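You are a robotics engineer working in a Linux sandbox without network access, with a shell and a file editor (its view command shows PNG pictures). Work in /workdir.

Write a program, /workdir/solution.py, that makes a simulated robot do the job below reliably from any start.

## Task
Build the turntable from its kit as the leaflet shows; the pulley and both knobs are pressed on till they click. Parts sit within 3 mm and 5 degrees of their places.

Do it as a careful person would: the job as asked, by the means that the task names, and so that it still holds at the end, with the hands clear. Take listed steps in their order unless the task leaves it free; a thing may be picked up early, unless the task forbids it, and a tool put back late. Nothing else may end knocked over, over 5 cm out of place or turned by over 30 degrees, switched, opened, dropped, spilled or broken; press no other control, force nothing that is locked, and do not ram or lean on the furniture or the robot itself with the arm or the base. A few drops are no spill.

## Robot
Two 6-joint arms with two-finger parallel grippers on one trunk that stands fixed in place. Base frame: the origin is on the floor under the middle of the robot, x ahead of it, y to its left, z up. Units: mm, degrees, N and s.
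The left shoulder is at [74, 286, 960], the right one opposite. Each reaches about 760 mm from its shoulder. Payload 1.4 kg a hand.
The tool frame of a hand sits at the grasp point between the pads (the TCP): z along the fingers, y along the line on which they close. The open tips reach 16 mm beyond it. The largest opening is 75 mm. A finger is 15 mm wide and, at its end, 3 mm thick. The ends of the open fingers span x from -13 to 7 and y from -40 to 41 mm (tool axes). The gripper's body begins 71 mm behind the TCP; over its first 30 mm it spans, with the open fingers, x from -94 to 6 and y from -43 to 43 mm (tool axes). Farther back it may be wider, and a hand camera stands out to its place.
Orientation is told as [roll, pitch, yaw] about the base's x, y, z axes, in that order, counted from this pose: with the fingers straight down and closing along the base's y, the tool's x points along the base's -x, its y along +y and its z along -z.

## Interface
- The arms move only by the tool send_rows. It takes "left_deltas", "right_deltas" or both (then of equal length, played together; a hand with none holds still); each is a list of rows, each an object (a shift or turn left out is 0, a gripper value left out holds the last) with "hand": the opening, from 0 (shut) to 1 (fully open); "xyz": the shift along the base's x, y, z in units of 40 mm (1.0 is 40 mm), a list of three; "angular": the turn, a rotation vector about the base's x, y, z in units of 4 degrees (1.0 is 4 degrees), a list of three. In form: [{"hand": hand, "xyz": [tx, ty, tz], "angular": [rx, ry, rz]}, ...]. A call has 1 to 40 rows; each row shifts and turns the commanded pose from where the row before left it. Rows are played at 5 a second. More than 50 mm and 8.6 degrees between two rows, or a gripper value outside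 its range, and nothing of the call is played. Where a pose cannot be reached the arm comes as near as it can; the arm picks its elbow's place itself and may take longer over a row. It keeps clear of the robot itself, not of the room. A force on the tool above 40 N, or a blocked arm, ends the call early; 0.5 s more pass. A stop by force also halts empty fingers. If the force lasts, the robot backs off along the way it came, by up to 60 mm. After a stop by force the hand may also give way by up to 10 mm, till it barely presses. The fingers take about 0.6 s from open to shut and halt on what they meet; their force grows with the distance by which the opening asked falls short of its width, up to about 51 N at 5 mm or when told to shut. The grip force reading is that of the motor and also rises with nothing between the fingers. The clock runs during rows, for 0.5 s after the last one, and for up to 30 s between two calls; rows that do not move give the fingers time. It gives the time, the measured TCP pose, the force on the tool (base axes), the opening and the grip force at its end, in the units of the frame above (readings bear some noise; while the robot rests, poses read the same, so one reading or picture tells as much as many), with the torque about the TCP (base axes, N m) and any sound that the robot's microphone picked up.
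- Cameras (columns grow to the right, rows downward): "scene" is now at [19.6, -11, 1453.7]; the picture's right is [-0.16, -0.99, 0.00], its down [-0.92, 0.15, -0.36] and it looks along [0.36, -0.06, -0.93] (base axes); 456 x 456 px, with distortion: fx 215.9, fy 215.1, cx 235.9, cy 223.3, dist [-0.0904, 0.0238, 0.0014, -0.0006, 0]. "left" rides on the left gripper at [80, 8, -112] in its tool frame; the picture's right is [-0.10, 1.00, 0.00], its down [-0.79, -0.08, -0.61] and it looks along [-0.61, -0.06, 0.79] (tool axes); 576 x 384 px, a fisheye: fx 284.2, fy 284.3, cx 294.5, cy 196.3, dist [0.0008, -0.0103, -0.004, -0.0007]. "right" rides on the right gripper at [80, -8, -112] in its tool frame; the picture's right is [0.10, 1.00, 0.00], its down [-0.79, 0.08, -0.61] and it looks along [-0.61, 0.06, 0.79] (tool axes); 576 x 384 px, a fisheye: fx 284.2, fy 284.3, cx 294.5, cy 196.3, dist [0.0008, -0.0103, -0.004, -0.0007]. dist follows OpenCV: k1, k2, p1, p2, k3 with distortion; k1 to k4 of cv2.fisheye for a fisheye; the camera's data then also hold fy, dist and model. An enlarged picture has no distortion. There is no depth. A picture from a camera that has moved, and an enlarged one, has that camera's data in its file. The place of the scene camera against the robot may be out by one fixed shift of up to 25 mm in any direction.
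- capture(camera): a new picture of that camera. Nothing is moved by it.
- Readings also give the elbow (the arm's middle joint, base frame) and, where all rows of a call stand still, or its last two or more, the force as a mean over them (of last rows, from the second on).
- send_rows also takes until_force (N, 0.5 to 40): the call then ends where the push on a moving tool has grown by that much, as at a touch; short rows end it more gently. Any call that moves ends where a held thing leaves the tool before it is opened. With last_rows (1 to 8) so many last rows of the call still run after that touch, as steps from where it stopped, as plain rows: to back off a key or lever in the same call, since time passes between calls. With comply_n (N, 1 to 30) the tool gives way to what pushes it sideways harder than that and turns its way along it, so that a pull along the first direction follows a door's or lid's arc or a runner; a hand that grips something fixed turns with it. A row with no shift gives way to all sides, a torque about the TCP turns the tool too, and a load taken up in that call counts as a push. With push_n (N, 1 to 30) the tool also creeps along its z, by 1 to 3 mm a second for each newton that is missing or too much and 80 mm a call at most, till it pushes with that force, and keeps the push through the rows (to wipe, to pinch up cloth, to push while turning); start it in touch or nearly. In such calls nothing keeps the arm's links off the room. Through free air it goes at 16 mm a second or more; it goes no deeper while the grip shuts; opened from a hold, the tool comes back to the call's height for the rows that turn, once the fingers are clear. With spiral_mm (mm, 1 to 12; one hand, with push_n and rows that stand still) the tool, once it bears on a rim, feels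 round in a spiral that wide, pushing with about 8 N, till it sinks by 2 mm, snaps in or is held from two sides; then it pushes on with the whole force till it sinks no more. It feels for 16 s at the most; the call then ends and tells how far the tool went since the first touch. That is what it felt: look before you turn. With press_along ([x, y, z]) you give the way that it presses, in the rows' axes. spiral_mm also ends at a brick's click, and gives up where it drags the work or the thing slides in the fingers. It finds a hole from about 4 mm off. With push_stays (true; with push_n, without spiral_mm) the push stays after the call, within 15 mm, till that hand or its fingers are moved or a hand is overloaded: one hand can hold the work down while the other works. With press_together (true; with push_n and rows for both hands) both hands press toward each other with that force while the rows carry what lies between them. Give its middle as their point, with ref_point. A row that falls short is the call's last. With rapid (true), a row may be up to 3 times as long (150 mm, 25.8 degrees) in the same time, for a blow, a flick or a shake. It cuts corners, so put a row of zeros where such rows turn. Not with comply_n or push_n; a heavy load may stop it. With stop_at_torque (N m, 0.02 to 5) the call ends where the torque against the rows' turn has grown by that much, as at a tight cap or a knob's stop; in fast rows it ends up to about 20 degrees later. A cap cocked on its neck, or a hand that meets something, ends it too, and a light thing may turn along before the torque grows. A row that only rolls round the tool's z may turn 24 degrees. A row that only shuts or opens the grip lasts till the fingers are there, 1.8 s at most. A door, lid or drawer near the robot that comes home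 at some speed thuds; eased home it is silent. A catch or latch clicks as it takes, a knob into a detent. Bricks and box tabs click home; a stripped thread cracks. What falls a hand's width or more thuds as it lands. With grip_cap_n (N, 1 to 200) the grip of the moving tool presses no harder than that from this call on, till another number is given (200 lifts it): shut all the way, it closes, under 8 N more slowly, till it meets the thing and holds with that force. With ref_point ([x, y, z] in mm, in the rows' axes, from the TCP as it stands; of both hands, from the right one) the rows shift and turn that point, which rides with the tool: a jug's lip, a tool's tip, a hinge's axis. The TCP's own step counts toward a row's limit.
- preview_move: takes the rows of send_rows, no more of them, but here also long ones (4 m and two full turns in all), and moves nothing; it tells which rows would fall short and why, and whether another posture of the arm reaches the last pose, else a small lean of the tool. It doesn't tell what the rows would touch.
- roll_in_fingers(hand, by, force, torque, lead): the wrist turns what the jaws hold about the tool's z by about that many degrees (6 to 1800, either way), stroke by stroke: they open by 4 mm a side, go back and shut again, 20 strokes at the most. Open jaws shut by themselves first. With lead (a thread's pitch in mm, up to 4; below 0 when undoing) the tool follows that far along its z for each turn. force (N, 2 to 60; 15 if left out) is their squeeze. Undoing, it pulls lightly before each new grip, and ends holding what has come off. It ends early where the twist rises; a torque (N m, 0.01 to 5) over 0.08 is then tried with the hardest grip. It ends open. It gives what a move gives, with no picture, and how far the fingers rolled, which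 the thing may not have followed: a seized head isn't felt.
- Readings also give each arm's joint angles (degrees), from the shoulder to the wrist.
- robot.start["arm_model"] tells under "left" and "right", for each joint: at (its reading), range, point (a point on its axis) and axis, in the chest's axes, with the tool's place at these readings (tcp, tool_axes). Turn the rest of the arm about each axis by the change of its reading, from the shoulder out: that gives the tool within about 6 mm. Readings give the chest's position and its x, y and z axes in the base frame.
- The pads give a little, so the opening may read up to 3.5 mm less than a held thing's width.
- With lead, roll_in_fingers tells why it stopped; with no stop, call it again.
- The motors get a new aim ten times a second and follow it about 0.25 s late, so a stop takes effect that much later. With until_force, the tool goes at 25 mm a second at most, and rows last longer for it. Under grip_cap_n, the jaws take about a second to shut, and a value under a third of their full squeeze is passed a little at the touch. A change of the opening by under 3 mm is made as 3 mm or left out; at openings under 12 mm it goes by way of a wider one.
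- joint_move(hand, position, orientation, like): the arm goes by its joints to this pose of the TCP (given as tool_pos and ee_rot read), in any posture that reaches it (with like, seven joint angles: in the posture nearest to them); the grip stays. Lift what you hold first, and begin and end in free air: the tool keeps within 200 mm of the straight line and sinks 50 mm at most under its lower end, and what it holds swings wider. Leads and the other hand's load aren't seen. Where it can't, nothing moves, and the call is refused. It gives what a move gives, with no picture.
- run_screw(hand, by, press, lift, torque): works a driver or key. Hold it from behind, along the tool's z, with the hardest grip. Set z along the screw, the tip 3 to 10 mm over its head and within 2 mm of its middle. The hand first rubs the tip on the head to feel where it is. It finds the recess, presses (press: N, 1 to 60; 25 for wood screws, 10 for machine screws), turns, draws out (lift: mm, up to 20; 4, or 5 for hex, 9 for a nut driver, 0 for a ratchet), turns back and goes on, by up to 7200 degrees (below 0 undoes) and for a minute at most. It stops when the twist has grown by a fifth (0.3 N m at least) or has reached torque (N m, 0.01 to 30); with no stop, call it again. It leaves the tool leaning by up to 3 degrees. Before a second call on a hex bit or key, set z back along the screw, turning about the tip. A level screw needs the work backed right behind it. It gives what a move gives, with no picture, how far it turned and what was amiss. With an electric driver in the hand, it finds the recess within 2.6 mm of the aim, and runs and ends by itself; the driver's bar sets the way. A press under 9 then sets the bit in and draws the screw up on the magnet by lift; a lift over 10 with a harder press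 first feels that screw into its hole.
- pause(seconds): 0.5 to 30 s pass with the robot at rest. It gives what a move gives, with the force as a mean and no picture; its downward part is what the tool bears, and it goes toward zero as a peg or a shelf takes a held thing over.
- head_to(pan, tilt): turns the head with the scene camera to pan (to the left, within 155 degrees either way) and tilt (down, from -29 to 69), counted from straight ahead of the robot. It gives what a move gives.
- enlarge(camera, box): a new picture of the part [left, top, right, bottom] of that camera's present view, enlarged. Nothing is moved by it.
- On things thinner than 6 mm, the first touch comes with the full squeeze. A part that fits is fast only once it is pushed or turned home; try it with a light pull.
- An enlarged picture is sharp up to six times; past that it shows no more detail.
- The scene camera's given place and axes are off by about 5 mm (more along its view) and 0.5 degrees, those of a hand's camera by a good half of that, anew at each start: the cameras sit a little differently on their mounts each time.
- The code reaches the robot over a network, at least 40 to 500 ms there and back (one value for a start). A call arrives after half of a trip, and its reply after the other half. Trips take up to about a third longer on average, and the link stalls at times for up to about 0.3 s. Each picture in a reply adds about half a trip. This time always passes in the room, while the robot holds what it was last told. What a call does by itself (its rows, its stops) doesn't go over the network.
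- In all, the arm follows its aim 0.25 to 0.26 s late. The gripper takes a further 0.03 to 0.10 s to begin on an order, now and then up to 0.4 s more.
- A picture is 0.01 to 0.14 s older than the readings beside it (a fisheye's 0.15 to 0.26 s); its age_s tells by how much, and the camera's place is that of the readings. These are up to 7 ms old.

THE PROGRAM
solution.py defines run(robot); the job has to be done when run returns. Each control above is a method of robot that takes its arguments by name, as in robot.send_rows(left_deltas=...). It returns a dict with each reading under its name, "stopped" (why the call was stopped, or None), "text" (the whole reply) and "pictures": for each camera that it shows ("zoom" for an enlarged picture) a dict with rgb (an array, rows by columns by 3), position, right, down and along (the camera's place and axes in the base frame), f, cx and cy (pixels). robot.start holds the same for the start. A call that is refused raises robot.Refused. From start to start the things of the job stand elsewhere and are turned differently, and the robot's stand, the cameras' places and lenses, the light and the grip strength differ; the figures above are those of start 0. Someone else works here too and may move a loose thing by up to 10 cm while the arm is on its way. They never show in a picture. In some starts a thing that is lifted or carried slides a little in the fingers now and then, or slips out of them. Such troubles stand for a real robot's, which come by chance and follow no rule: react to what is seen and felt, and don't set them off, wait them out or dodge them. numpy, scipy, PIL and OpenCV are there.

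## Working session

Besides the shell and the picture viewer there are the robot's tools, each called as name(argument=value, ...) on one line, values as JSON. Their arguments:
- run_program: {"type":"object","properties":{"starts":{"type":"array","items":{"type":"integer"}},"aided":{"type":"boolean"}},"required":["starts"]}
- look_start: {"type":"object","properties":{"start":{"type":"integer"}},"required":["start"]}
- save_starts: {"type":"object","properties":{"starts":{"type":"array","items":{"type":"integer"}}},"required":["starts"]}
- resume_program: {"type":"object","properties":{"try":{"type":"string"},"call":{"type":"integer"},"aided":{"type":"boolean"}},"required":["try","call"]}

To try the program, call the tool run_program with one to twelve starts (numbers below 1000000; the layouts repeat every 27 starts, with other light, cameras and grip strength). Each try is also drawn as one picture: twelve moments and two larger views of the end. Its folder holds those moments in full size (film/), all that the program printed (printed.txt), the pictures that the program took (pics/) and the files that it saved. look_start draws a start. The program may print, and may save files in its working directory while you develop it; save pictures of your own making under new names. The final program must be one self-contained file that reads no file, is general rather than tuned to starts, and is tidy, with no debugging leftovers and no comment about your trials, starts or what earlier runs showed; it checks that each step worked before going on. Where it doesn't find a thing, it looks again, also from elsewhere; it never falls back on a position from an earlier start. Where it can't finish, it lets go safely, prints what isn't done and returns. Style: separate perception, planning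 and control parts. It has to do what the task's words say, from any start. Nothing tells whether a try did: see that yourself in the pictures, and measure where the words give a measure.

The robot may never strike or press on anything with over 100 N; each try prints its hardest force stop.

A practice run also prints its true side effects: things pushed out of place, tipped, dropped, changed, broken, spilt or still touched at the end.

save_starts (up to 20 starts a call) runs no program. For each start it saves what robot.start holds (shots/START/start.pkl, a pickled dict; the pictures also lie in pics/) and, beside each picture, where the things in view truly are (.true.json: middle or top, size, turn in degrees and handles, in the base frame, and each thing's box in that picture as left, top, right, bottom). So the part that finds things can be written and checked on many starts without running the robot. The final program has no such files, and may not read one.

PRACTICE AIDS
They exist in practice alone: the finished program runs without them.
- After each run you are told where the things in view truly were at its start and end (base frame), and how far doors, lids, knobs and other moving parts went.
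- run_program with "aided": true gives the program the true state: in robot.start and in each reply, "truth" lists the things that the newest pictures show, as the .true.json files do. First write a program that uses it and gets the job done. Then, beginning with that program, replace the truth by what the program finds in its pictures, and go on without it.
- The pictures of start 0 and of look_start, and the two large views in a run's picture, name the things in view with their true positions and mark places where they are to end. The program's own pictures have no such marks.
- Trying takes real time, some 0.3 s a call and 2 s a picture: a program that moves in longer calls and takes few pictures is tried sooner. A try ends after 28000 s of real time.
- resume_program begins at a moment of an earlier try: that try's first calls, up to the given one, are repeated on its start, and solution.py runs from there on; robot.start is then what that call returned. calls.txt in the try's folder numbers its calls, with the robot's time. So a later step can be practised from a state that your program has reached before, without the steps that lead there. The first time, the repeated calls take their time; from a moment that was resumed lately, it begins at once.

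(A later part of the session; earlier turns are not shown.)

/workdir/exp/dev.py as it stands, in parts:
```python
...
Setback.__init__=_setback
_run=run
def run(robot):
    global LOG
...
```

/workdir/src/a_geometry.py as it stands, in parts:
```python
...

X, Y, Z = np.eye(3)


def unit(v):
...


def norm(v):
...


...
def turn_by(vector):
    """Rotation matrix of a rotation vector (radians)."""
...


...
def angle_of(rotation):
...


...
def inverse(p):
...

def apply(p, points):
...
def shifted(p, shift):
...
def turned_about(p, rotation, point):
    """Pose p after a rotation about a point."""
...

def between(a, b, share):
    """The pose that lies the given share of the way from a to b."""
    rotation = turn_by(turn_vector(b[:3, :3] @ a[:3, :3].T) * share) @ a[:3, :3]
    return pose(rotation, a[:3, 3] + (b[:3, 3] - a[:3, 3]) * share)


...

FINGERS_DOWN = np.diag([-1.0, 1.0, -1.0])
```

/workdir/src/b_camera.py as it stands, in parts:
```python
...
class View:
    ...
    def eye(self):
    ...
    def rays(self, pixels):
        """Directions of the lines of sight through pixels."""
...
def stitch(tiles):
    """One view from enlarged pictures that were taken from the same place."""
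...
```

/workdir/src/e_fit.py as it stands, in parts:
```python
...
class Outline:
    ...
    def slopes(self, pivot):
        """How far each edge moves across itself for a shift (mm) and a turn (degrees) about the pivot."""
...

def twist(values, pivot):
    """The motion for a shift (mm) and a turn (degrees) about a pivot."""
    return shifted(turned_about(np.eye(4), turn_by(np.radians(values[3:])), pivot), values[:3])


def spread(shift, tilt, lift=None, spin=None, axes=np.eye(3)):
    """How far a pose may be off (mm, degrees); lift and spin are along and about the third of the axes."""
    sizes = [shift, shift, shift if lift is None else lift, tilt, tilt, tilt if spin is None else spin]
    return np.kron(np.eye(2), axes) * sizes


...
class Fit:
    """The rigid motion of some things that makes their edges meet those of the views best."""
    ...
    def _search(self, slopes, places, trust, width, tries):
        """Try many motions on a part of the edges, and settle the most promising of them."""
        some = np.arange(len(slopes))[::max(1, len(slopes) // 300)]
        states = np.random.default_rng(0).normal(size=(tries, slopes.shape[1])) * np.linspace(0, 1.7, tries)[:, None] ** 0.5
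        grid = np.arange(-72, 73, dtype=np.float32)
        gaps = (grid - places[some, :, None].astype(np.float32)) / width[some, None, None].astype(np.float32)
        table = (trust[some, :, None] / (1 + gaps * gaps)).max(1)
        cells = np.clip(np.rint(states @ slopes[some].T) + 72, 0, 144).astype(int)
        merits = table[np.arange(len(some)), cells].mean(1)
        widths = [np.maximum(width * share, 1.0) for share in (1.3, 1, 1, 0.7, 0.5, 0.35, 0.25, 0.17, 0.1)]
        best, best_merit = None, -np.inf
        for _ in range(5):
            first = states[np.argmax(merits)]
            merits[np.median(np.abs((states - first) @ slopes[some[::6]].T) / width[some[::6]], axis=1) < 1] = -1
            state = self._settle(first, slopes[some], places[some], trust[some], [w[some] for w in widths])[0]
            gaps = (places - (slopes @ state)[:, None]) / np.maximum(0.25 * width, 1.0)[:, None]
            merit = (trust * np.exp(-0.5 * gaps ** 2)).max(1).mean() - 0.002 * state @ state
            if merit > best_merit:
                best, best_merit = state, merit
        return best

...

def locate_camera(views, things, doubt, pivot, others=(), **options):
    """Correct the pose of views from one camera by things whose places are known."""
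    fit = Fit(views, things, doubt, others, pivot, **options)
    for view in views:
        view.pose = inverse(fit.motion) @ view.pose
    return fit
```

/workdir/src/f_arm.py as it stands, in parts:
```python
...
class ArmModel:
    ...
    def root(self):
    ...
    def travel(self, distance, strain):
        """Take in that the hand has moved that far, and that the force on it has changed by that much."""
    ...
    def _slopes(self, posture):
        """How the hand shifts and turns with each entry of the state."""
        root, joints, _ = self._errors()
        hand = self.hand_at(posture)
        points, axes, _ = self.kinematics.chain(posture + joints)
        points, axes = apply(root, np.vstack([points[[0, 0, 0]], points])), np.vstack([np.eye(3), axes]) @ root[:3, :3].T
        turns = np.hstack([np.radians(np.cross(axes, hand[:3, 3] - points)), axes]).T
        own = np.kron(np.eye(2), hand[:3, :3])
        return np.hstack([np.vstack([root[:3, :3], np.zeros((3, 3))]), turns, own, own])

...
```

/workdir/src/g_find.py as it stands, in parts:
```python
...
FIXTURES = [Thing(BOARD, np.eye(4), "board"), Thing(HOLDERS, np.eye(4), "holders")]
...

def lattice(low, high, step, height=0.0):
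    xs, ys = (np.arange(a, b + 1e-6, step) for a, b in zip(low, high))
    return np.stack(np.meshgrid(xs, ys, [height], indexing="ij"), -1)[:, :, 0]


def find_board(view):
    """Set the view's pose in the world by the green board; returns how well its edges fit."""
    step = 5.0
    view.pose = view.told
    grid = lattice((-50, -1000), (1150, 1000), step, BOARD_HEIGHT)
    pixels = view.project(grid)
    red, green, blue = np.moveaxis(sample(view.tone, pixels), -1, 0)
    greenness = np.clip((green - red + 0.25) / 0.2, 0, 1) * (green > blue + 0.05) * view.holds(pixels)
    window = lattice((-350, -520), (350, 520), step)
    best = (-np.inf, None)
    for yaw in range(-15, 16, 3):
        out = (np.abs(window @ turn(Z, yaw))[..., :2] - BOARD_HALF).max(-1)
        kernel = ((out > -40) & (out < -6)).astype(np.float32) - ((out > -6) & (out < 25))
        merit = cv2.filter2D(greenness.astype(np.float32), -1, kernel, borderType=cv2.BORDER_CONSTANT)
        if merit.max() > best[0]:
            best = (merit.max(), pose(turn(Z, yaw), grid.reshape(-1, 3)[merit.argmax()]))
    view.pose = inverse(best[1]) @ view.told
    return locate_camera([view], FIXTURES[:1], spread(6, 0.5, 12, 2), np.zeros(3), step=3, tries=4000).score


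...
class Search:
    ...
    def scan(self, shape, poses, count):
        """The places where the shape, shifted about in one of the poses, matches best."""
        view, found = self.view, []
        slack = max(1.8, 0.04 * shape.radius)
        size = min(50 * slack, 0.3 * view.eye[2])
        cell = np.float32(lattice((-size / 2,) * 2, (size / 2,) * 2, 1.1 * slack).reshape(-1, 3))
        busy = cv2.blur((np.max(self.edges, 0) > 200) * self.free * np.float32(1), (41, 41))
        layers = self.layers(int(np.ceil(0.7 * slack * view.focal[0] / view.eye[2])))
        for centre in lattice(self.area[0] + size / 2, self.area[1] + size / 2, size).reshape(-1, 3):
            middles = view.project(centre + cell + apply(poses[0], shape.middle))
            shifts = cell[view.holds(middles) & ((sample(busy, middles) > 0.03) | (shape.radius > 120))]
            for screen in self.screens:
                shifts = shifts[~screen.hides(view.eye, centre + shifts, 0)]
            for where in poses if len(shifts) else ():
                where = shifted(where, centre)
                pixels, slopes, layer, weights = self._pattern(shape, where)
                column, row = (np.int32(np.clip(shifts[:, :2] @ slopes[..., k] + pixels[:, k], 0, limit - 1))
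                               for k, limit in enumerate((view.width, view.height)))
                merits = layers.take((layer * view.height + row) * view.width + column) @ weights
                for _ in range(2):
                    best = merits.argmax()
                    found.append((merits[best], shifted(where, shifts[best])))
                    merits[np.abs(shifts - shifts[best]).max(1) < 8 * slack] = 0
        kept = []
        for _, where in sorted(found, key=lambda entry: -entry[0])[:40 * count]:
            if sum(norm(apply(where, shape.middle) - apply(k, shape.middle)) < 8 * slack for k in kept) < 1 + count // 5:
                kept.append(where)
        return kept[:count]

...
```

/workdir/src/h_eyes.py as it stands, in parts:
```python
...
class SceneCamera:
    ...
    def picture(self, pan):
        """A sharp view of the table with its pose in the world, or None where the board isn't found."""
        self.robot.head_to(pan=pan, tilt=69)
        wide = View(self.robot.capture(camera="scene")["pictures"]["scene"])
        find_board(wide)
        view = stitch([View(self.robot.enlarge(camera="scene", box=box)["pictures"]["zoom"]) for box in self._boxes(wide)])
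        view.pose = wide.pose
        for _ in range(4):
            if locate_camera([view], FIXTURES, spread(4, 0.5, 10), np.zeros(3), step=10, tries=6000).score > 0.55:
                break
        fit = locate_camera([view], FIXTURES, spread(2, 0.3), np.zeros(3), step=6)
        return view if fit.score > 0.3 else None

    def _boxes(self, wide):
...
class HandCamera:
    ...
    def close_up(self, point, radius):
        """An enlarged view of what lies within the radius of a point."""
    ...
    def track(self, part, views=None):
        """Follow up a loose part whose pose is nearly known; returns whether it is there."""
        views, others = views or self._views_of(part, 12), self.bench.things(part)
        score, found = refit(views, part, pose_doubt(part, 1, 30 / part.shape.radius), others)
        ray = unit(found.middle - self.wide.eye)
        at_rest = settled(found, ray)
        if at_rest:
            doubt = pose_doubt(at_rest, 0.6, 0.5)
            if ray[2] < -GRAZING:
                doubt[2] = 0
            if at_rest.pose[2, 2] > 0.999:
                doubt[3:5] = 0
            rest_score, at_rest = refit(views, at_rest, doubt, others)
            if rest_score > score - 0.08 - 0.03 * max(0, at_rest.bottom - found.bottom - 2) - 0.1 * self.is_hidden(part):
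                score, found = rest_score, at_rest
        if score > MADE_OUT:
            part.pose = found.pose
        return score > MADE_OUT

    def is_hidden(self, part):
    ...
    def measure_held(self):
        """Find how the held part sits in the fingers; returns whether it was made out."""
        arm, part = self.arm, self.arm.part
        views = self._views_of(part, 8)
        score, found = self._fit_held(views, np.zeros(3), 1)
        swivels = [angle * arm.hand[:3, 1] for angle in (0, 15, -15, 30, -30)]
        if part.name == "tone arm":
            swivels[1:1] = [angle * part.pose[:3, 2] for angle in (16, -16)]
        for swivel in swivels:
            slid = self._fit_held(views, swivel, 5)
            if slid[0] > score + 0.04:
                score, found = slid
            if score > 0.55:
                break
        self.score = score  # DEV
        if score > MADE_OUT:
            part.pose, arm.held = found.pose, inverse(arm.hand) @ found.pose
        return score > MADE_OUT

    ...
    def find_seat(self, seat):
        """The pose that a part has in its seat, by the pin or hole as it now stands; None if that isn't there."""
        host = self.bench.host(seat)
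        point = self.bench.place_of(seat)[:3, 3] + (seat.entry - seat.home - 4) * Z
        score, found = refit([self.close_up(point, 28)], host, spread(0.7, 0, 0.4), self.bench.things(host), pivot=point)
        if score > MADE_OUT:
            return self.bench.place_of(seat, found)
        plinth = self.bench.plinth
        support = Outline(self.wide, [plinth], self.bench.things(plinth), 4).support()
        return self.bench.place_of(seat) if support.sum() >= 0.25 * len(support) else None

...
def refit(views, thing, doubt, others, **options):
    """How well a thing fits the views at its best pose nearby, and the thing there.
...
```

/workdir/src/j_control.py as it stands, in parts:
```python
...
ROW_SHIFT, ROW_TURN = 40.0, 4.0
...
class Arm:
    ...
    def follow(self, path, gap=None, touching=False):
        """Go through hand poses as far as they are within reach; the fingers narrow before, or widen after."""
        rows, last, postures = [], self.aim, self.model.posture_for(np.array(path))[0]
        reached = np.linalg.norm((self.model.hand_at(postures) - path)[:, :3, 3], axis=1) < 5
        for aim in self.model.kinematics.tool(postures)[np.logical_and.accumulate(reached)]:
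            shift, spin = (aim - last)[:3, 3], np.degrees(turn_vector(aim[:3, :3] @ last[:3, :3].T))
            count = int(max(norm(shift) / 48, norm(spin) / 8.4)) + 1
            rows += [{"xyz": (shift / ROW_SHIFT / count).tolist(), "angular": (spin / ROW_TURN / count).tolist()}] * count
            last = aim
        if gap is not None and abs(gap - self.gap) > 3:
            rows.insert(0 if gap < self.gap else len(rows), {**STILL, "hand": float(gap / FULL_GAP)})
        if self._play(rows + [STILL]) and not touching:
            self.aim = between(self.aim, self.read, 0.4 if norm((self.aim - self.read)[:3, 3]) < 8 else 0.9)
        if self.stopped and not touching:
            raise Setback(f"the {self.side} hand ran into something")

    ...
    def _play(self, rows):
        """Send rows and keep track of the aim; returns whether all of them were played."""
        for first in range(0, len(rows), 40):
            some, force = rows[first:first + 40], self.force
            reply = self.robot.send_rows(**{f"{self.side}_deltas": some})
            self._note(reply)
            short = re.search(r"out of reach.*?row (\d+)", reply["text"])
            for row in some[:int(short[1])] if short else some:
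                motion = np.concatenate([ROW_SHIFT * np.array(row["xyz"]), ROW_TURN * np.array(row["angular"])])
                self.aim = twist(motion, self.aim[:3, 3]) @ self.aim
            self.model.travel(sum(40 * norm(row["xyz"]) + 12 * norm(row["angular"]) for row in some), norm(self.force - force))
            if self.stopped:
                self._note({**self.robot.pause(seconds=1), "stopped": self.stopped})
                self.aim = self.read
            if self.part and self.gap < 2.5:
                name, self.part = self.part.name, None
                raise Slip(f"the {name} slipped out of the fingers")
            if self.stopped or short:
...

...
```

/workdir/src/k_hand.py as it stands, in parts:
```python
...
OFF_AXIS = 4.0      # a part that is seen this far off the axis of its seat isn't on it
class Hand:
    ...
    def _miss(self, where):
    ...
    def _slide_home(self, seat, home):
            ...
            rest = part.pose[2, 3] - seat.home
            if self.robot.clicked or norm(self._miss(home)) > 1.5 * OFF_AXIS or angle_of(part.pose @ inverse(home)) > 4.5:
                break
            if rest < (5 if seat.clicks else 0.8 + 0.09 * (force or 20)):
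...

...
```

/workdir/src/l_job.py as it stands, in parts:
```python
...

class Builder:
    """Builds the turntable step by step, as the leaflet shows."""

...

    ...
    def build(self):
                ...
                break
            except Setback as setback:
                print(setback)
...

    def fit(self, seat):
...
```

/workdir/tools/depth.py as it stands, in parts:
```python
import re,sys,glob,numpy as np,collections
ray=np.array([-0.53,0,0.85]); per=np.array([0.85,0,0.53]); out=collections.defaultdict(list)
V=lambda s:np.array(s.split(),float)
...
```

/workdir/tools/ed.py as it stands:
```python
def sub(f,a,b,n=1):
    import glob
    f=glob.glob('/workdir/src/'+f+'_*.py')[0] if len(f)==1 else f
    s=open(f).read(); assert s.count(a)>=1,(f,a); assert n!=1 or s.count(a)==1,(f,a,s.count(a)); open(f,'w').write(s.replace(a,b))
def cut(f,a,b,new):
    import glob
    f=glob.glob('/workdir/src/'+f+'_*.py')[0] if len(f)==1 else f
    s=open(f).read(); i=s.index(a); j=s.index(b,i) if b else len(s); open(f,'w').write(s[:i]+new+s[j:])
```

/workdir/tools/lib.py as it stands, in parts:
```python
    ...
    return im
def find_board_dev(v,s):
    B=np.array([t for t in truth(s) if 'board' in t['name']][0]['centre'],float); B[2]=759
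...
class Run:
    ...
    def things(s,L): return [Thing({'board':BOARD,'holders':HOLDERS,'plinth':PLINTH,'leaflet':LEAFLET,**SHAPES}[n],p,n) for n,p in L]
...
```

```bash
cd /workdir && cat src/b_camera.py; sed -n 1,95p src/c_shapes.py; cat tools/dev.sh; awk 'length>120 && !/# DEV/ {print FILENAME":"FNR": "length}' src/*.py
```

```text
# ============================================================================
# Perception: pictures
# ============================================================================

class View:
    """A picture with its lens, and the camera's pose as it is best known."""

    def __init__(self, picture):
        self.rgb = np.ascontiguousarray(picture["rgb"], dtype=np.uint8)
        self.height, self.width = self.rgb.shape[:2]
        self.focal = np.array([picture["f"], picture.get("fy", picture["f"])], float)
        self.centre = np.array([picture["cx"], picture["cy"]], float) - PIXEL_ORIGIN
        self.lens = picture.get("model")
        self.dist = np.array(picture.get("dist", [0] * 5), float)
        u, _, vt = np.linalg.svd(np.array([picture[k] for k in ("right", "down", "along")]).T)
        self.told = pose(u @ vt, picture["position"])
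        self.pose = self.told
        self.covered = None

    @property
    def eye(self):
        return self.pose[:3, 3]

    def pixels_of(self, local):
        """Pixels of points given in the camera's own axes."""
        x, y, z = local[..., 0], local[..., 1], local[..., 2]
        if self.lens == "fisheye":
            r = np.maximum(np.hypot(x, y), 1e-9)
            t = np.arctan2(r, z)
            s = np.minimum(t, 1.4) ** 2
            k = self.dist
            scale = t * (1 + s * (k[0] + s * (k[1] + s * (k[2] + s * k[3])))) / r
            x, y = x * scale, y * scale
        else:
            z = np.maximum(z, 1e-3)
            x, y = x / z, y / z
            if self.lens == "radial":
                k1, k2, p1, p2, k3 = self.dist
                s = x * x + y * y
                scale = 1 + s * (k1 + s * (k2 + s * k3))
                x, y = (x * scale + 2 * p1 * x * y + p2 * (s + 2 * x * x),
                        y * scale + 2 * p2 * x * y + p1 * (s + 2 * y * y))
        return np.stack([x, y], -1) * self.focal + self.centre

    def project(self, points):
        return self.pixels_of((np.asarray(points, float) - self.eye) @ self.pose[:3, :3])

    def rays(self, pixels):
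        """Directions of the lines of sight through pixels."""
        flat = (np.asarray(pixels, float) - self.centre) / self.focal
        if self.lens == "fisheye":
            r = np.maximum(np.linalg.norm(flat, axis=-1, keepdims=True), 1e-9)
            t, k = r, self.dist
            for _ in range(5):
                s = np.minimum(t, 1.4) ** 2
                t = r / (1 + s * (k[0] + s * (k[1] + s * (k[2] + s * k[3]))))
            local = np.concatenate([flat / r * np.sin(t), np.cos(t)], -1)
        else:
            if self.lens == "radial":
                flat = cv2.undistortPoints(flat.reshape(-1, 1, 2), np.eye(3), self.dist).reshape(flat.shape)
            local = unit(np.concatenate([flat, np.ones_like(flat[..., :1])], -1))
        return local @ self.pose[:3, :3].T

    def on_plane(self, pixels, height):
        rays = self.rays(pixels)
        return self.eye + rays * (height - self.eye[2]) / np.minimum(rays[..., 2:], -1e-3)

    def holds(self, pixels, border=2):
        return ((pixels[..., 0] >= border) & (pixels[..., 0] <= self.width - 1 - border)
                & (pixels[..., 1] >= border) & (pixels[..., 1] <= self.height - 1 - border))

    @cached_property
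    def tone(self):
        """Logarithmic colours: contrasts in them are the same in light and in shade."""
        return np.log(cv2.GaussianBlur(self.rgb.astype(np.float32), (0, 0), 0.8) + 16)

    @cached_property
    def steps(self):
        """The structure tensor of the colours, in units of the faintest edge that counts."""
        dx, dy = (cv2.Scharr(self.tone, -1, a, 1 - a, scale=1 / 32) for a in (1, 0))
        dx, dy = (cv2.transform(d, OPPONENT_COLOURS) for d in (dx, dy))
        tensor = np.dstack([cv2.transform(a * b, np.ones((1, 3))) for a, b in ((dx, dx), (dx, dy), (dy, dy))])
        grain = np.median(tensor[::4, ::4, 0] + tensor[::4, ::4, 2])
        return tensor / np.float32(0.02 ** 2 + 4 * min(grain, 0.015 ** 2))

    @cached_property
    def ridges(self):
        """How the brightness bends, in units of the faintest thin line that counts."""
        grey = self.tone.mean(2)
        return np.dstack([cv2.Sobel(grey, -1, a, 2 - a, scale=-0.25 / 0.012) for a in (2, 1, 0)])

    def edge_strength(self, pixels, normals, thin=False):
        """How strong an edge across the given normal is at each pixel; 1 is barely one."""
        values = sample(self.ridges if thin else self.steps, pixels)
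        nx, ny = normals[..., 0].astype(np.float32), normals[..., 1].astype(np.float32)
        across = values[..., 0] * (nx * nx) + values[..., 1] * (2 * nx * ny) + values[..., 2] * (ny * ny)
        along = np.abs(values[..., 0] + values[..., 2] - across)
        if thin:
            return np.maximum(across - 2 * along, 0) ** 2
        return np.maximum(across - 5 * along, 0)


PIXEL_ORIGIN = 0.5
OPPONENT_COLOURS = np.array([[1 / 3, 1 / 3, 1 / 3], [0.8, -0.8, 0], [0.25, 0.25, -0.5]], np.float32)


def sample(image, pixels):
    """Values of an image at an array of places between pixels."""
    flat = np.asarray(pixels, np.float32).reshape(-1, 2)
    count = len(flat)
    flat = np.concatenate([flat, np.zeros((-count % 1024, 2), np.float32)]).reshape(-1, 1024, 2)
    if not count:
        return np.zeros(pixels.shape[:-1] + image.shape[2:], image.dtype)
    values = cv2.remap(image, flat, None, cv2.INTER_LINEAR, borderMode=cv2.BORDER_REPLICATE)
    return values.reshape((-1,) + image.shape[2:])[:count].reshape(pixels.shape[:-1] + image.shape[2:])


def stitch(tiles):
    """One view from enlarged pictures that were taken from the same place."""
    focal = min(tile.focal[0] for tile in tiles)
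    low = np.min([-t.centre / t.focal for t in tiles], 0)
    high = np.max([((t.width - 1, t.height - 1) - t.centre) / t.focal for t in tiles], 0)
    size = tuple(int(n) for n in (high - low) * focal)
    total = np.zeros(size[::-1] + (3,), np.float32)
    weights = np.zeros(size[::-1], np.float32)
    for tile in tiles:
        scale = focal / tile.focal[0]
        shift = -low * focal - tile.centre * scale
        matrix = np.array([[scale, 0, shift[0]], [0, scale, shift[1]]])
        ramps = [np.clip(np.minimum(np.arange(n), np.arange(n)[::-1]), 0.01, 8) for n in (tile.height, tile.width)]
        weight = cv2.warpAffine(np.outer(*ramps).astype(np.float32), matrix, size)
        total += weight[..., None] * cv2.warpAffine(tile.rgb, matrix, size, flags=cv2.INTER_CUBIC,
                                                    borderMode=cv2.BORDER_REPLICATE)
        weights += weight
    right, down, along, position = tiles[0].told[:3].T
    cx, cy = -low * focal + PIXEL_ORIGIN
    return View({"rgb": np.round(total / np.maximum(weights, 1e-6)[..., None]), "f": focal, "cx": cx, "cy": cy,
                 "right": right, "down": down, "along": along, "position": position})


# ============================================================================
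# Shapes: things are built of rods and blocks
# ============================================================================

class Solid:
    """A block, or a rod along its frame's z, with the holes that are cut into it."""

    def __init__(self, frame, half, material, radii=None, holes=(), rims=(True, True), fillet=0.0):
        self.frame, self.half, self.material = frame, np.array(half, float), material
        self.radii, self.holes, self.rims, self.fillet = radii, holes, rims, fillet
        self._fixed = {}

    def local(self, points):
        return (points - self.frame[:3, 3]) @ self.frame[:3, :3]

    def crossing(self, eye, rays, grow=0.0):
        """Where rays from the eye enter and leave the solid; they miss it if they leave first."""
        origin, rays, half = self.local(eye), rays @ self.frame[:3, :3], self.half + grow
        steps = np.where(np.abs(rays) < 1e-9, 1e-9, rays)
        a, b = (-half - origin) / steps, (half - origin) / steps
        enter, leave = np.minimum(a, b), np.maximum(a, b)
        if self.radii is None:
            return enter.max(-1), leave.min(-1)
        square = np.maximum(rays[:, 0] ** 2 + rays[:, 1] ** 2, 1e-12)
        middle = -(rays[:, :2] @ origin[:2]) / square
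        spread = middle ** 2 - (origin[:2] @ origin[:2] - half[0] ** 2) / square
        spread = np.where(spread > 0, np.sqrt(np.abs(spread)), -1.0)
        return np.maximum(enter[:, 2], middle - spread), np.minimum(leave[:, 2], middle + spread)

    def first_hit(self, eye, rays, grow=0.0):
        """How far along each ray the solid is met, and whether that is inside one of its holes."""
        enter, leave = self.crossing(eye, rays, grow)
        in_hole = np.zeros(len(rays), bool)
        for hole in self.holes:
            a, b = hole.crossing(eye, rays, -grow if grow < 0 else 0.0)
            through = (a <= enter + 3 * abs(grow) + 1e-6) & (enter < b) & (a < b)
            enter = np.where(through, b, enter)
            in_hole |= through
        return np.where((enter < leave - 1e-6) & (enter > 0), enter, np.inf), in_hole

    def distance(self, points):
        """Signed distance of points from the solid."""
        p = np.abs(self.local(points))
        if self.radii is None:
            out = p - self.half
        else:
            out = np.stack([np.hypot(p[..., 0], p[..., 1]) - max(self.radii), p[..., 2] - self.half[2]], -1)
        result = np.sqrt((np.maximum(out, 0) ** 2).sum(-1)) + np.minimum(out.max(-1), 0)
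        for hole in self.holes:
            if hole.radii is not None and hole.radii[0] > 30:
                result = np.maximum(result, hole.radii[0] - np.hypot(p[..., 0], p[..., 1]))
        return result

    def edges(self, eye, spacing, is_hole=False):
        """Runs of points with their tangents: the solid's creases, and its outline from the eye."""
        if spacing not in self._fixed:
            self._fixed[spacing] = [self._placed(run) for run in self._creases(spacing)]
        runs = list(self._fixed[spacing])
        if self.radii is not None and not is_hole:
            runs += [self._placed(run) for run in self._outline(self.local(eye), spacing)]
        if self.fillet:
            runs.append(self._placed(self._rounded_rim(self.local(eye), spacing)))
        for hole in self.holes:
            runs += hole.edges(eye, spacing, True)
        return runs

    def _placed(self, run):
        return apply(self.frame, run[0]), run[1] @ self.frame[:3, :3].T

    def _creases(self, spacing):
        a, b, c = self.half
        ends = [k for k in (0, 1) if self.rims[k]]
        if self.radii is not None:
            return [circle_run(self.radii[k], (-c, c)[k], spacing) for k in ends]
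        corners = [(-a, -b), (a, -b), (a, b), (-a, b)]
        runs = [line_run(corners[i - 1] + ((-c, c)[k],), corners[i] + ((-c, c)[k],), spacing)
                for k in ends for i in range(4)]
        if self.material:
            runs += [line_run(corner + (-c,), corner + (c,), spacing) for corner in corners]
        return runs

    def _rounded_rim(self, eye, spacing):
        """Where the rounded top of a rod shows an edge; the points are drawn out of the solid, toward the eye."""
        points, tangents = circle_run(self.radii[1] - self.fillet, self.half[2] - self.fillet, spacing)
        out, sight = np.cross(tangents, Z), unit(eye - points)
        normals = unit(np.abs(sight[:, 2:]) * out + np.abs((sight * out).sum(1, keepdims=True)) * Z)
        return points + self.fillet * (normals + sight), tangents

    def _outline(self, eye, spacing):
        (low, high), c = self.radii, self.half[2]
        level = low + (high - low) * (eye[2] + c) / (2 * c)
        reach = np.hypot(eye[0], eye[1])
        if abs(level) >= reach:
cd /workdir; cat src/[a-z]_*.py exp/dev.py > solution.py; python3 -c "import solution"
src/e_fit.py:146: 124
src/f_arm.py:135: 121
src/g_find.py:209: 121
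src/h_eyes.py:72: 123
src/h_eyes.py:193: 121
src/h_eyes.py:248: 121
src/j_control.py:66: 122
src/j_control.py:117: 127
src/k_hand.py:214: 127
src/k_hand.py:222: 122
```

```bash
cd /workdir; for f in runs/019*/printed.txt runs/020*/printed.txt; do echo $f $(grep -E "^ *[0-9]+ +[0-9]+ +loc" $f | sed -n '1p;4p' | sed -E 's/.*loc #[0-9]+ ([^ ]*) .* d (\[[^]]*\] [0-9.]+).*/\1 \2/'); done
```

```text
runs/019_start44/printed.txt 0.49,0.48/1192 [-9.2 -7. 2.4] 3.1 0.56,0.56/1154 [-7.4 -4. 1.2] 2.9
runs/019_start45/printed.txt 0.51,0.51/913 [ 0.5 -8.3 1.1] 1.4 0.53,0.50/1165 [-0.9 -4.6 4.7] 4.8
runs/019_start48/printed.txt 0.56,0.56/1036 [-9.3 13.3 0.4] 2.6 0.60,0.60/950 [-9.2 11.6 1.6] 2.0
runs/019_start49/printed.txt 0.48,0.48/837 [ -5.3 -14.2 -0.3] 1.5 0.55,0.55/925 [ -8.7 -12.5 4.9] 6.2
runs/019_start51/printed.txt 0.49,0.49/1212 [-3.2 8.5 -1. ] 2.4 0.50,0.50/1302 [-2.6 0.1 -1.8] 3.4
runs/019_start53/printed.txt 0.48,0.48/1230 [17.7 -9.9 1.4] 0.5 0.59,0.59/1159 [ 16.7 -12.4 -0.2] 2.1
runs/019_start58/printed.txt 0.41,0.41/1087 [-10.4 3.8 1. ] 2.7 0.53,0.53/1173 [-11.4 -5.3 -4.1] 5.3
runs/019_start79/printed.txt 0.43,0.43/1371 [-8.2 -4.1 -1.8] 2.6 0.53,0.53/988 [-7.9 -8.1 3.7] 5.0
runs/020_start106/printed.txt 0.49,0.49/1351 [ 9.6 15.8 -2. ] 2.8 0.54,0.54/1009 [11.1 12.4 3.3] 5.3
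runs/020_start53/printed.txt 0.47,0.47/1270 [ 17.6 -10.1 1.6] 0.5 0.58,0.58/1159 [ 16.4 -11.7 -0.2] 2.2
runs/020_start54/printed.txt 0.47,0.47/813 [-1.2 3.5 0.7] 1.2 0.59,0.59/919 [-4.5 3.3 1.5] 1.8
runs/020_start55/printed.txt 0.47,0.47/1088 [ 1.9 18.9 0.2] 4.1 0.41,0.40/1170 [ 0.9 15. 1.7] 1.6
runs/020_start79/printed.txt 0.43,0.43/1371 [-8.1 -4. -1.7] 2.6 0.54,0.54/976 [-8.2 -7.5 3.5] 5.0
runs/020_start80/printed.txt 0.57,0.57/1245 [-1.6 14.8 0.6] 0.4 0.52,0.52/1071 [ 0.4 13.4 0.6] 2.6
```

```bash
cd /workdir && cat > tools/final.sh <<'EOF'
cd /workdir; cat src/[a-z]_*.py | grep -v '# DEV$' > solution.py; python3 -c "import solution"; python3 tools/unused.py
EOF
cat > tools/unused.py <<'EOF'
import ast,re,collections
s=open('/workdir/solution.py').read(); T=ast.parse(s)
loads=collections.Counter()
for n in ast.walk(T):
    if isinstance(n,ast.Name) and isinstance(n.ctx,ast.Load): loads[n.id]+=1
    if isinstance(n,ast.Attribute) and isinstance(n.ctx,ast.Load): loads['.'+n.attr]+=1
for n in T.body:
    if isinstance(n,(ast.FunctionDef,ast.ClassDef)) and not loads[n.name]: print('unused',n.name)
    if isinstance(n,ast.Assign):
        for t in ast.walk(n):
            if isinstance(t,ast.Name) and isinstance(t.ctx,ast.Store) and not loads[t.id]: print('unused',t.id)
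    if isinstance(n,(ast.Import,ast.ImportFrom)):
        for a in n.names:
            if not loads[a.asname or a.name]: print('unused import',a.name)
    if isinstance(n,ast.ClassDef):
        for m in n.body:
            if isinstance(m,ast.FunctionDef) and not m.name.startswith('__') and not loads['.'+m.name]: print('unused method',n.name,m.name)
for n in ast.walk(T):
    if isinstance(n,ast.Attribute) and isinstance(n.ctx,ast.Store) and not loads['.'+n.attr]: print('unused attr',n.attr,n.lineno)
    if isinstance(n,ast.FunctionDef):
        L={x.id for x in ast.walk(n) if isinstance(x,ast.Name) and isinstance(x.ctx,ast.Load)}
        for a in n.args.args:
            if a.arg not in L: print('unused arg',n.name,a.arg)
        for x in ast.walk(n):
            if isinstance(x,ast.Name) and isinstance(x.ctx,ast.Store) and x.id not in L and x.id!='_': print('unused local',n.name,x.id)
for i,l in enumerate(s.splitlines(),1):
    if len(l)>120: print('long',i,len(l))
print(len(s.splitlines()),'lines')
EOF
sh tools/final.sh; grep -n "on_plane\|\.rays(" tools/*.py exp/dev.py src/*.py | cut -c1-80; grep -n '"wood"\|"paper"\|"pine"' solution.py | cut -c1-100
```

```text
unused method View on_plane
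unused local _slide_home arm
long 716 124
long 886 121
long 1167 121
long 1347 123
long 1466 121
long 1520 121
long 2043 122
long 2094 127
long 2326 127
long 2334 122
2533 lines
src/b_camera.py:66:    def on_plane(self, pixels, height):
src/b_camera.py:67:        rays = self.rays(pixels)
481:    return Shape([block(2 * BOARD_HALF, TABLE_Z, -1, "pine", rims=TOP)],
489:    solids = [block(DECK_SIZE, 10, DECK_Z, "wood", holes=holes, rims=TOP)]
498:    block((36, 36), 0, 18, "pine", PILLAR_HOLDER, [bore(17.8, 0, 18, PILLAR_HOLDER, TOP)]),
499:    block((30, 36), 0, 18, "pine", REST_HOLDER, [block((11.8, 17.8), 0, 18, None, REST_HOLDER, r
500:    block((36, 36), 0, 24, "pine", SPINDLE_HOLDER, [bore(9.6, 0, 24, SPINDLE_HOLDER, TOP)])])
554:LEAFLET = Shape([block((4, 424), 0, 300, "paper", (2, 0), frame=LEAFLET_LEAN)])
567:    "wood": ((-0.6, 0.5), (0.2, 0.45), (-0.14, 0.1)),
1129:                if solid.material not in ("wood", "cork"):
1243:        deck = Shape([block(DECK_SIZE, 10, DECK_Z, "wood", rims=TOP)])
```

```bash
cd /workdir && cat > tools/e22.py <<'EOF'
exec(open('tools/ed.py').read())
sub('a','import re\n','''"""Builds the turntable from its kit.

Perception fits models of the board, the plinth and the parts to the edges in pictures: the scene camera takes
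stock of the table, and each hand's camera tells where that hand, its load and the seat truly are.
Planning picks a hand and a grip for each part, stops at which to grip it anew, and paths that keep clear.
Control moves the arms by looking again at each fine step, and presses what has to click.
The job fits the parts in the leaflet's order, checks each one, and looks anew after any setback.
"""
import re
''')
cut('b','    def rays(self','    def holds','')
sub('b','''PIXEL_ORIGIN = 0.5
OPPONENT_COLOURS = np.array([[1 / 3, 1 / 3, 1 / 3], [0.8, -0.8, 0], [0.25, 0.25, -0.5]], np.float32)


''','')
sub('b','class View:','''PIXEL_ORIGIN = 0.5
OPPONENT_COLOURS = np.array([[1 / 3, 1 / 3, 1 / 3], [0.8, -0.8, 0], [0.25, 0.25, -0.5]], np.float32)


class View:''')
cut('g','def lattice(','def find_board','')
cut('e','def twist(','def spread','')
sub('a','''

FINGERS_DOWN = np.diag([-1.0, 1.0, -1.0])''','''

def lattice(low, high, step, height=0.0):
    """A level grid of points between two corners."""
    xs, ys = (np.arange(a, b + 1e-6, step) for a, b in zip(low, high))
    return np.stack(np.meshgrid(xs, ys, [height], indexing="ij"), -1)[:, :, 0]''')
sub('a','X, Y, Z = np.eye(3)\n','X, Y, Z = np.eye(3)\nFINGERS_DOWN = np.diag([-1.0, 1.0, -1.0])\n')
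sub('a','def between(','''def twist(values, pivot):
    """The motion for a shift (mm) and a turn (degrees) about a pivot."""
    return shifted(turned_about(np.eye(4), turn_by(np.radians(values[3:])), pivot), values[:3])


def between(''')
sub('g','''by the green board; returns how well its edges fit."""''','''by the green board."""''')
sub('g','''    return locate_camera([view], FIXTURES[:1], spread(6, 0.5, 12, 2), np.zeros(3), step=3, tries=4000).score''','''    locate_camera([view], FIXTURES[:1], spread(6, 0.5, 12, 2), np.zeros(3), step=3, tries=4000)''')
sub('e','''def locate_camera(views, things, doubt, pivot, others=(), **options):''','''def locate_camera(views, things, doubt, pivot, **options):''')
sub('e','''Fit(views, things, doubt, others, pivot, **options)''','''Fit(views, things, doubt, pivot=pivot, **options)''')
sub('e','''        states = np.random.default_rng(0).normal(size=(tries, slopes.shape[1])) * np.linspace(0, 1.7, tries)[:, None] ** 0.5
''','''        states = np.random.default_rng(0).normal(size=(tries, slopes.shape[1]))
        states *= np.linspace(0, 1.7, tries)[:, None] ** 0.5
''')
sub('f','''        points, axes = apply(root, np.vstack([points[[0, 0, 0]], points])), np.vstack([np.eye(3), axes]) @ root[:3, :3].T
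''','''        points = apply(root, np.vstack([points[[0, 0, 0]], points]))
        axes = np.vstack([np.eye(3), axes]) @ root[:3, :3].T
''')
sub('g','''            if sum(norm(apply(where, shape.middle) - apply(k, shape.middle)) < 8 * slack for k in kept) < 1 + count // 5:
''','''            rivals = sum(norm(apply(where, shape.middle) - apply(k, shape.middle)) < 8 * slack for k in kept)
            if rivals <= count // 5:
''')
sub('h','''        view = stitch([View(self.robot.enlarge(camera="scene", box=box)["pictures"]["zoom"]) for box in self._boxes(wide)])
''','''        view = stitch([View(self.robot.enlarge(camera="scene", box=box)["pictures"]["zoom"])
                       for box in self._boxes(wide)])
''')
sub('h','''            if rest_score > score - 0.08 - 0.03 * max(0, at_rest.bottom - found.bottom - 2) - 0.1 * self.is_hidden(part):
''','''            credit = 0.08 + 0.03 * max(0, at_rest.bottom - found.bottom - 2) + 0.1 * self.is_hidden(part)
            if rest_score + credit > score:
''')
sub('h','''        score, found = refit([self.close_up(point, 28)], host, spread(0.7, 0, 0.4), self.bench.things(host), pivot=point)
''','''        views = [self.close_up(point, 28)]
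        score, found = refit(views, host, spread(0.7, 0, 0.4), self.bench.things(host), pivot=point)
''')
sub('j','''            rows += [{"xyz": (shift / ROW_SHIFT / count).tolist(), "angular": (spin / ROW_TURN / count).tolist()}] * count
''','''            row = {"xyz": (shift / ROW_SHIFT / count).tolist(), "angular": (spin / ROW_TURN / count).tolist()}
            rows += [row] * count
''')
sub('j','''            self.model.travel(sum(40 * norm(row["xyz"]) + 12 * norm(row["angular"]) for row in some), norm(self.force - force))
''','''            way = sum(ROW_SHIFT * norm(row["xyz"]) + 3 * ROW_TURN * norm(row["angular"]) for row in some)
            self.model.travel(way, norm(self.force - force))
''')
sub('k','''        arm, part = self.arm, self.arm.part
        shy = shifted(home, 2 * unit((home - self.bench.fitted[seat.passes].pose)[:3, 3] * (1, 1, 0))) if seat.passes else home
''','''        part, shy = self.arm.part, home
        if seat.passes:
            shy = shifted(home, 2 * unit((home - self.bench.fitted[seat.passes].pose)[:3, 3] * (1, 1, 0)))
''')
sub('k','''            if self.robot.clicked or norm(self._miss(home)) > 1.5 * OFF_AXIS or angle_of(part.pose @ inverse(home)) > 4.5:
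''','''            astray = norm(self._miss(home)) > 1.5 * OFF_AXIS or angle_of(part.pose @ inverse(home)) > 4.5
            if self.robot.clicked or astray:
''')
sub('l','''class Builder:''','''MISHAPS = (Setback, ValueError, IndexError, cv2.error)      # a senseless picture can also upset the arithmetic


class Builder:''')
sub('l','except Setback as setback:','except MISHAPS as setback:',2)
EOF
python tools/e22.py && sh tools/final.sh && python - <<'EOF'
s=open('/workdir/exp/dev.py').read()
if 'MISHAPS' not in s:
    s=s.replace("_run=run\n","MISHAPS=(Setback,)\n_run=run\n"); open('/workdir/exp/dev.py','w').write(s)
EOF
sh tools/dev.sh; cp -r src bak/src_021; grep -l Traceback runs/01[5-9]*/printed.txt runs/02*/printed.txt; cat tools/ev.sh
```

```text
2533 lines
# events of runs: sh tools/ev.sh 012
cd /workdir; for d in runs/$1*; do echo "== $d"; grep -E "SETBACK|!!|RETRY|MISTAKEN|LACK|Error|Traceback|File |Not done|built|sit right|be found|cpu|survey.*MISSING \['" $d/printed.txt | grep -vE "!! +snap$|stops so far|first touch|it sank|!! +\[" | sed -E 's/survey True.*MISSING/survey MISSING/; s/ +/ /g' | cut -c1-${2:-100} | uniq -f2 -c | sed -E 's/^ +1 //; s/^ +([0-9]+) /\1x/' | head -${3:-22}; done
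```

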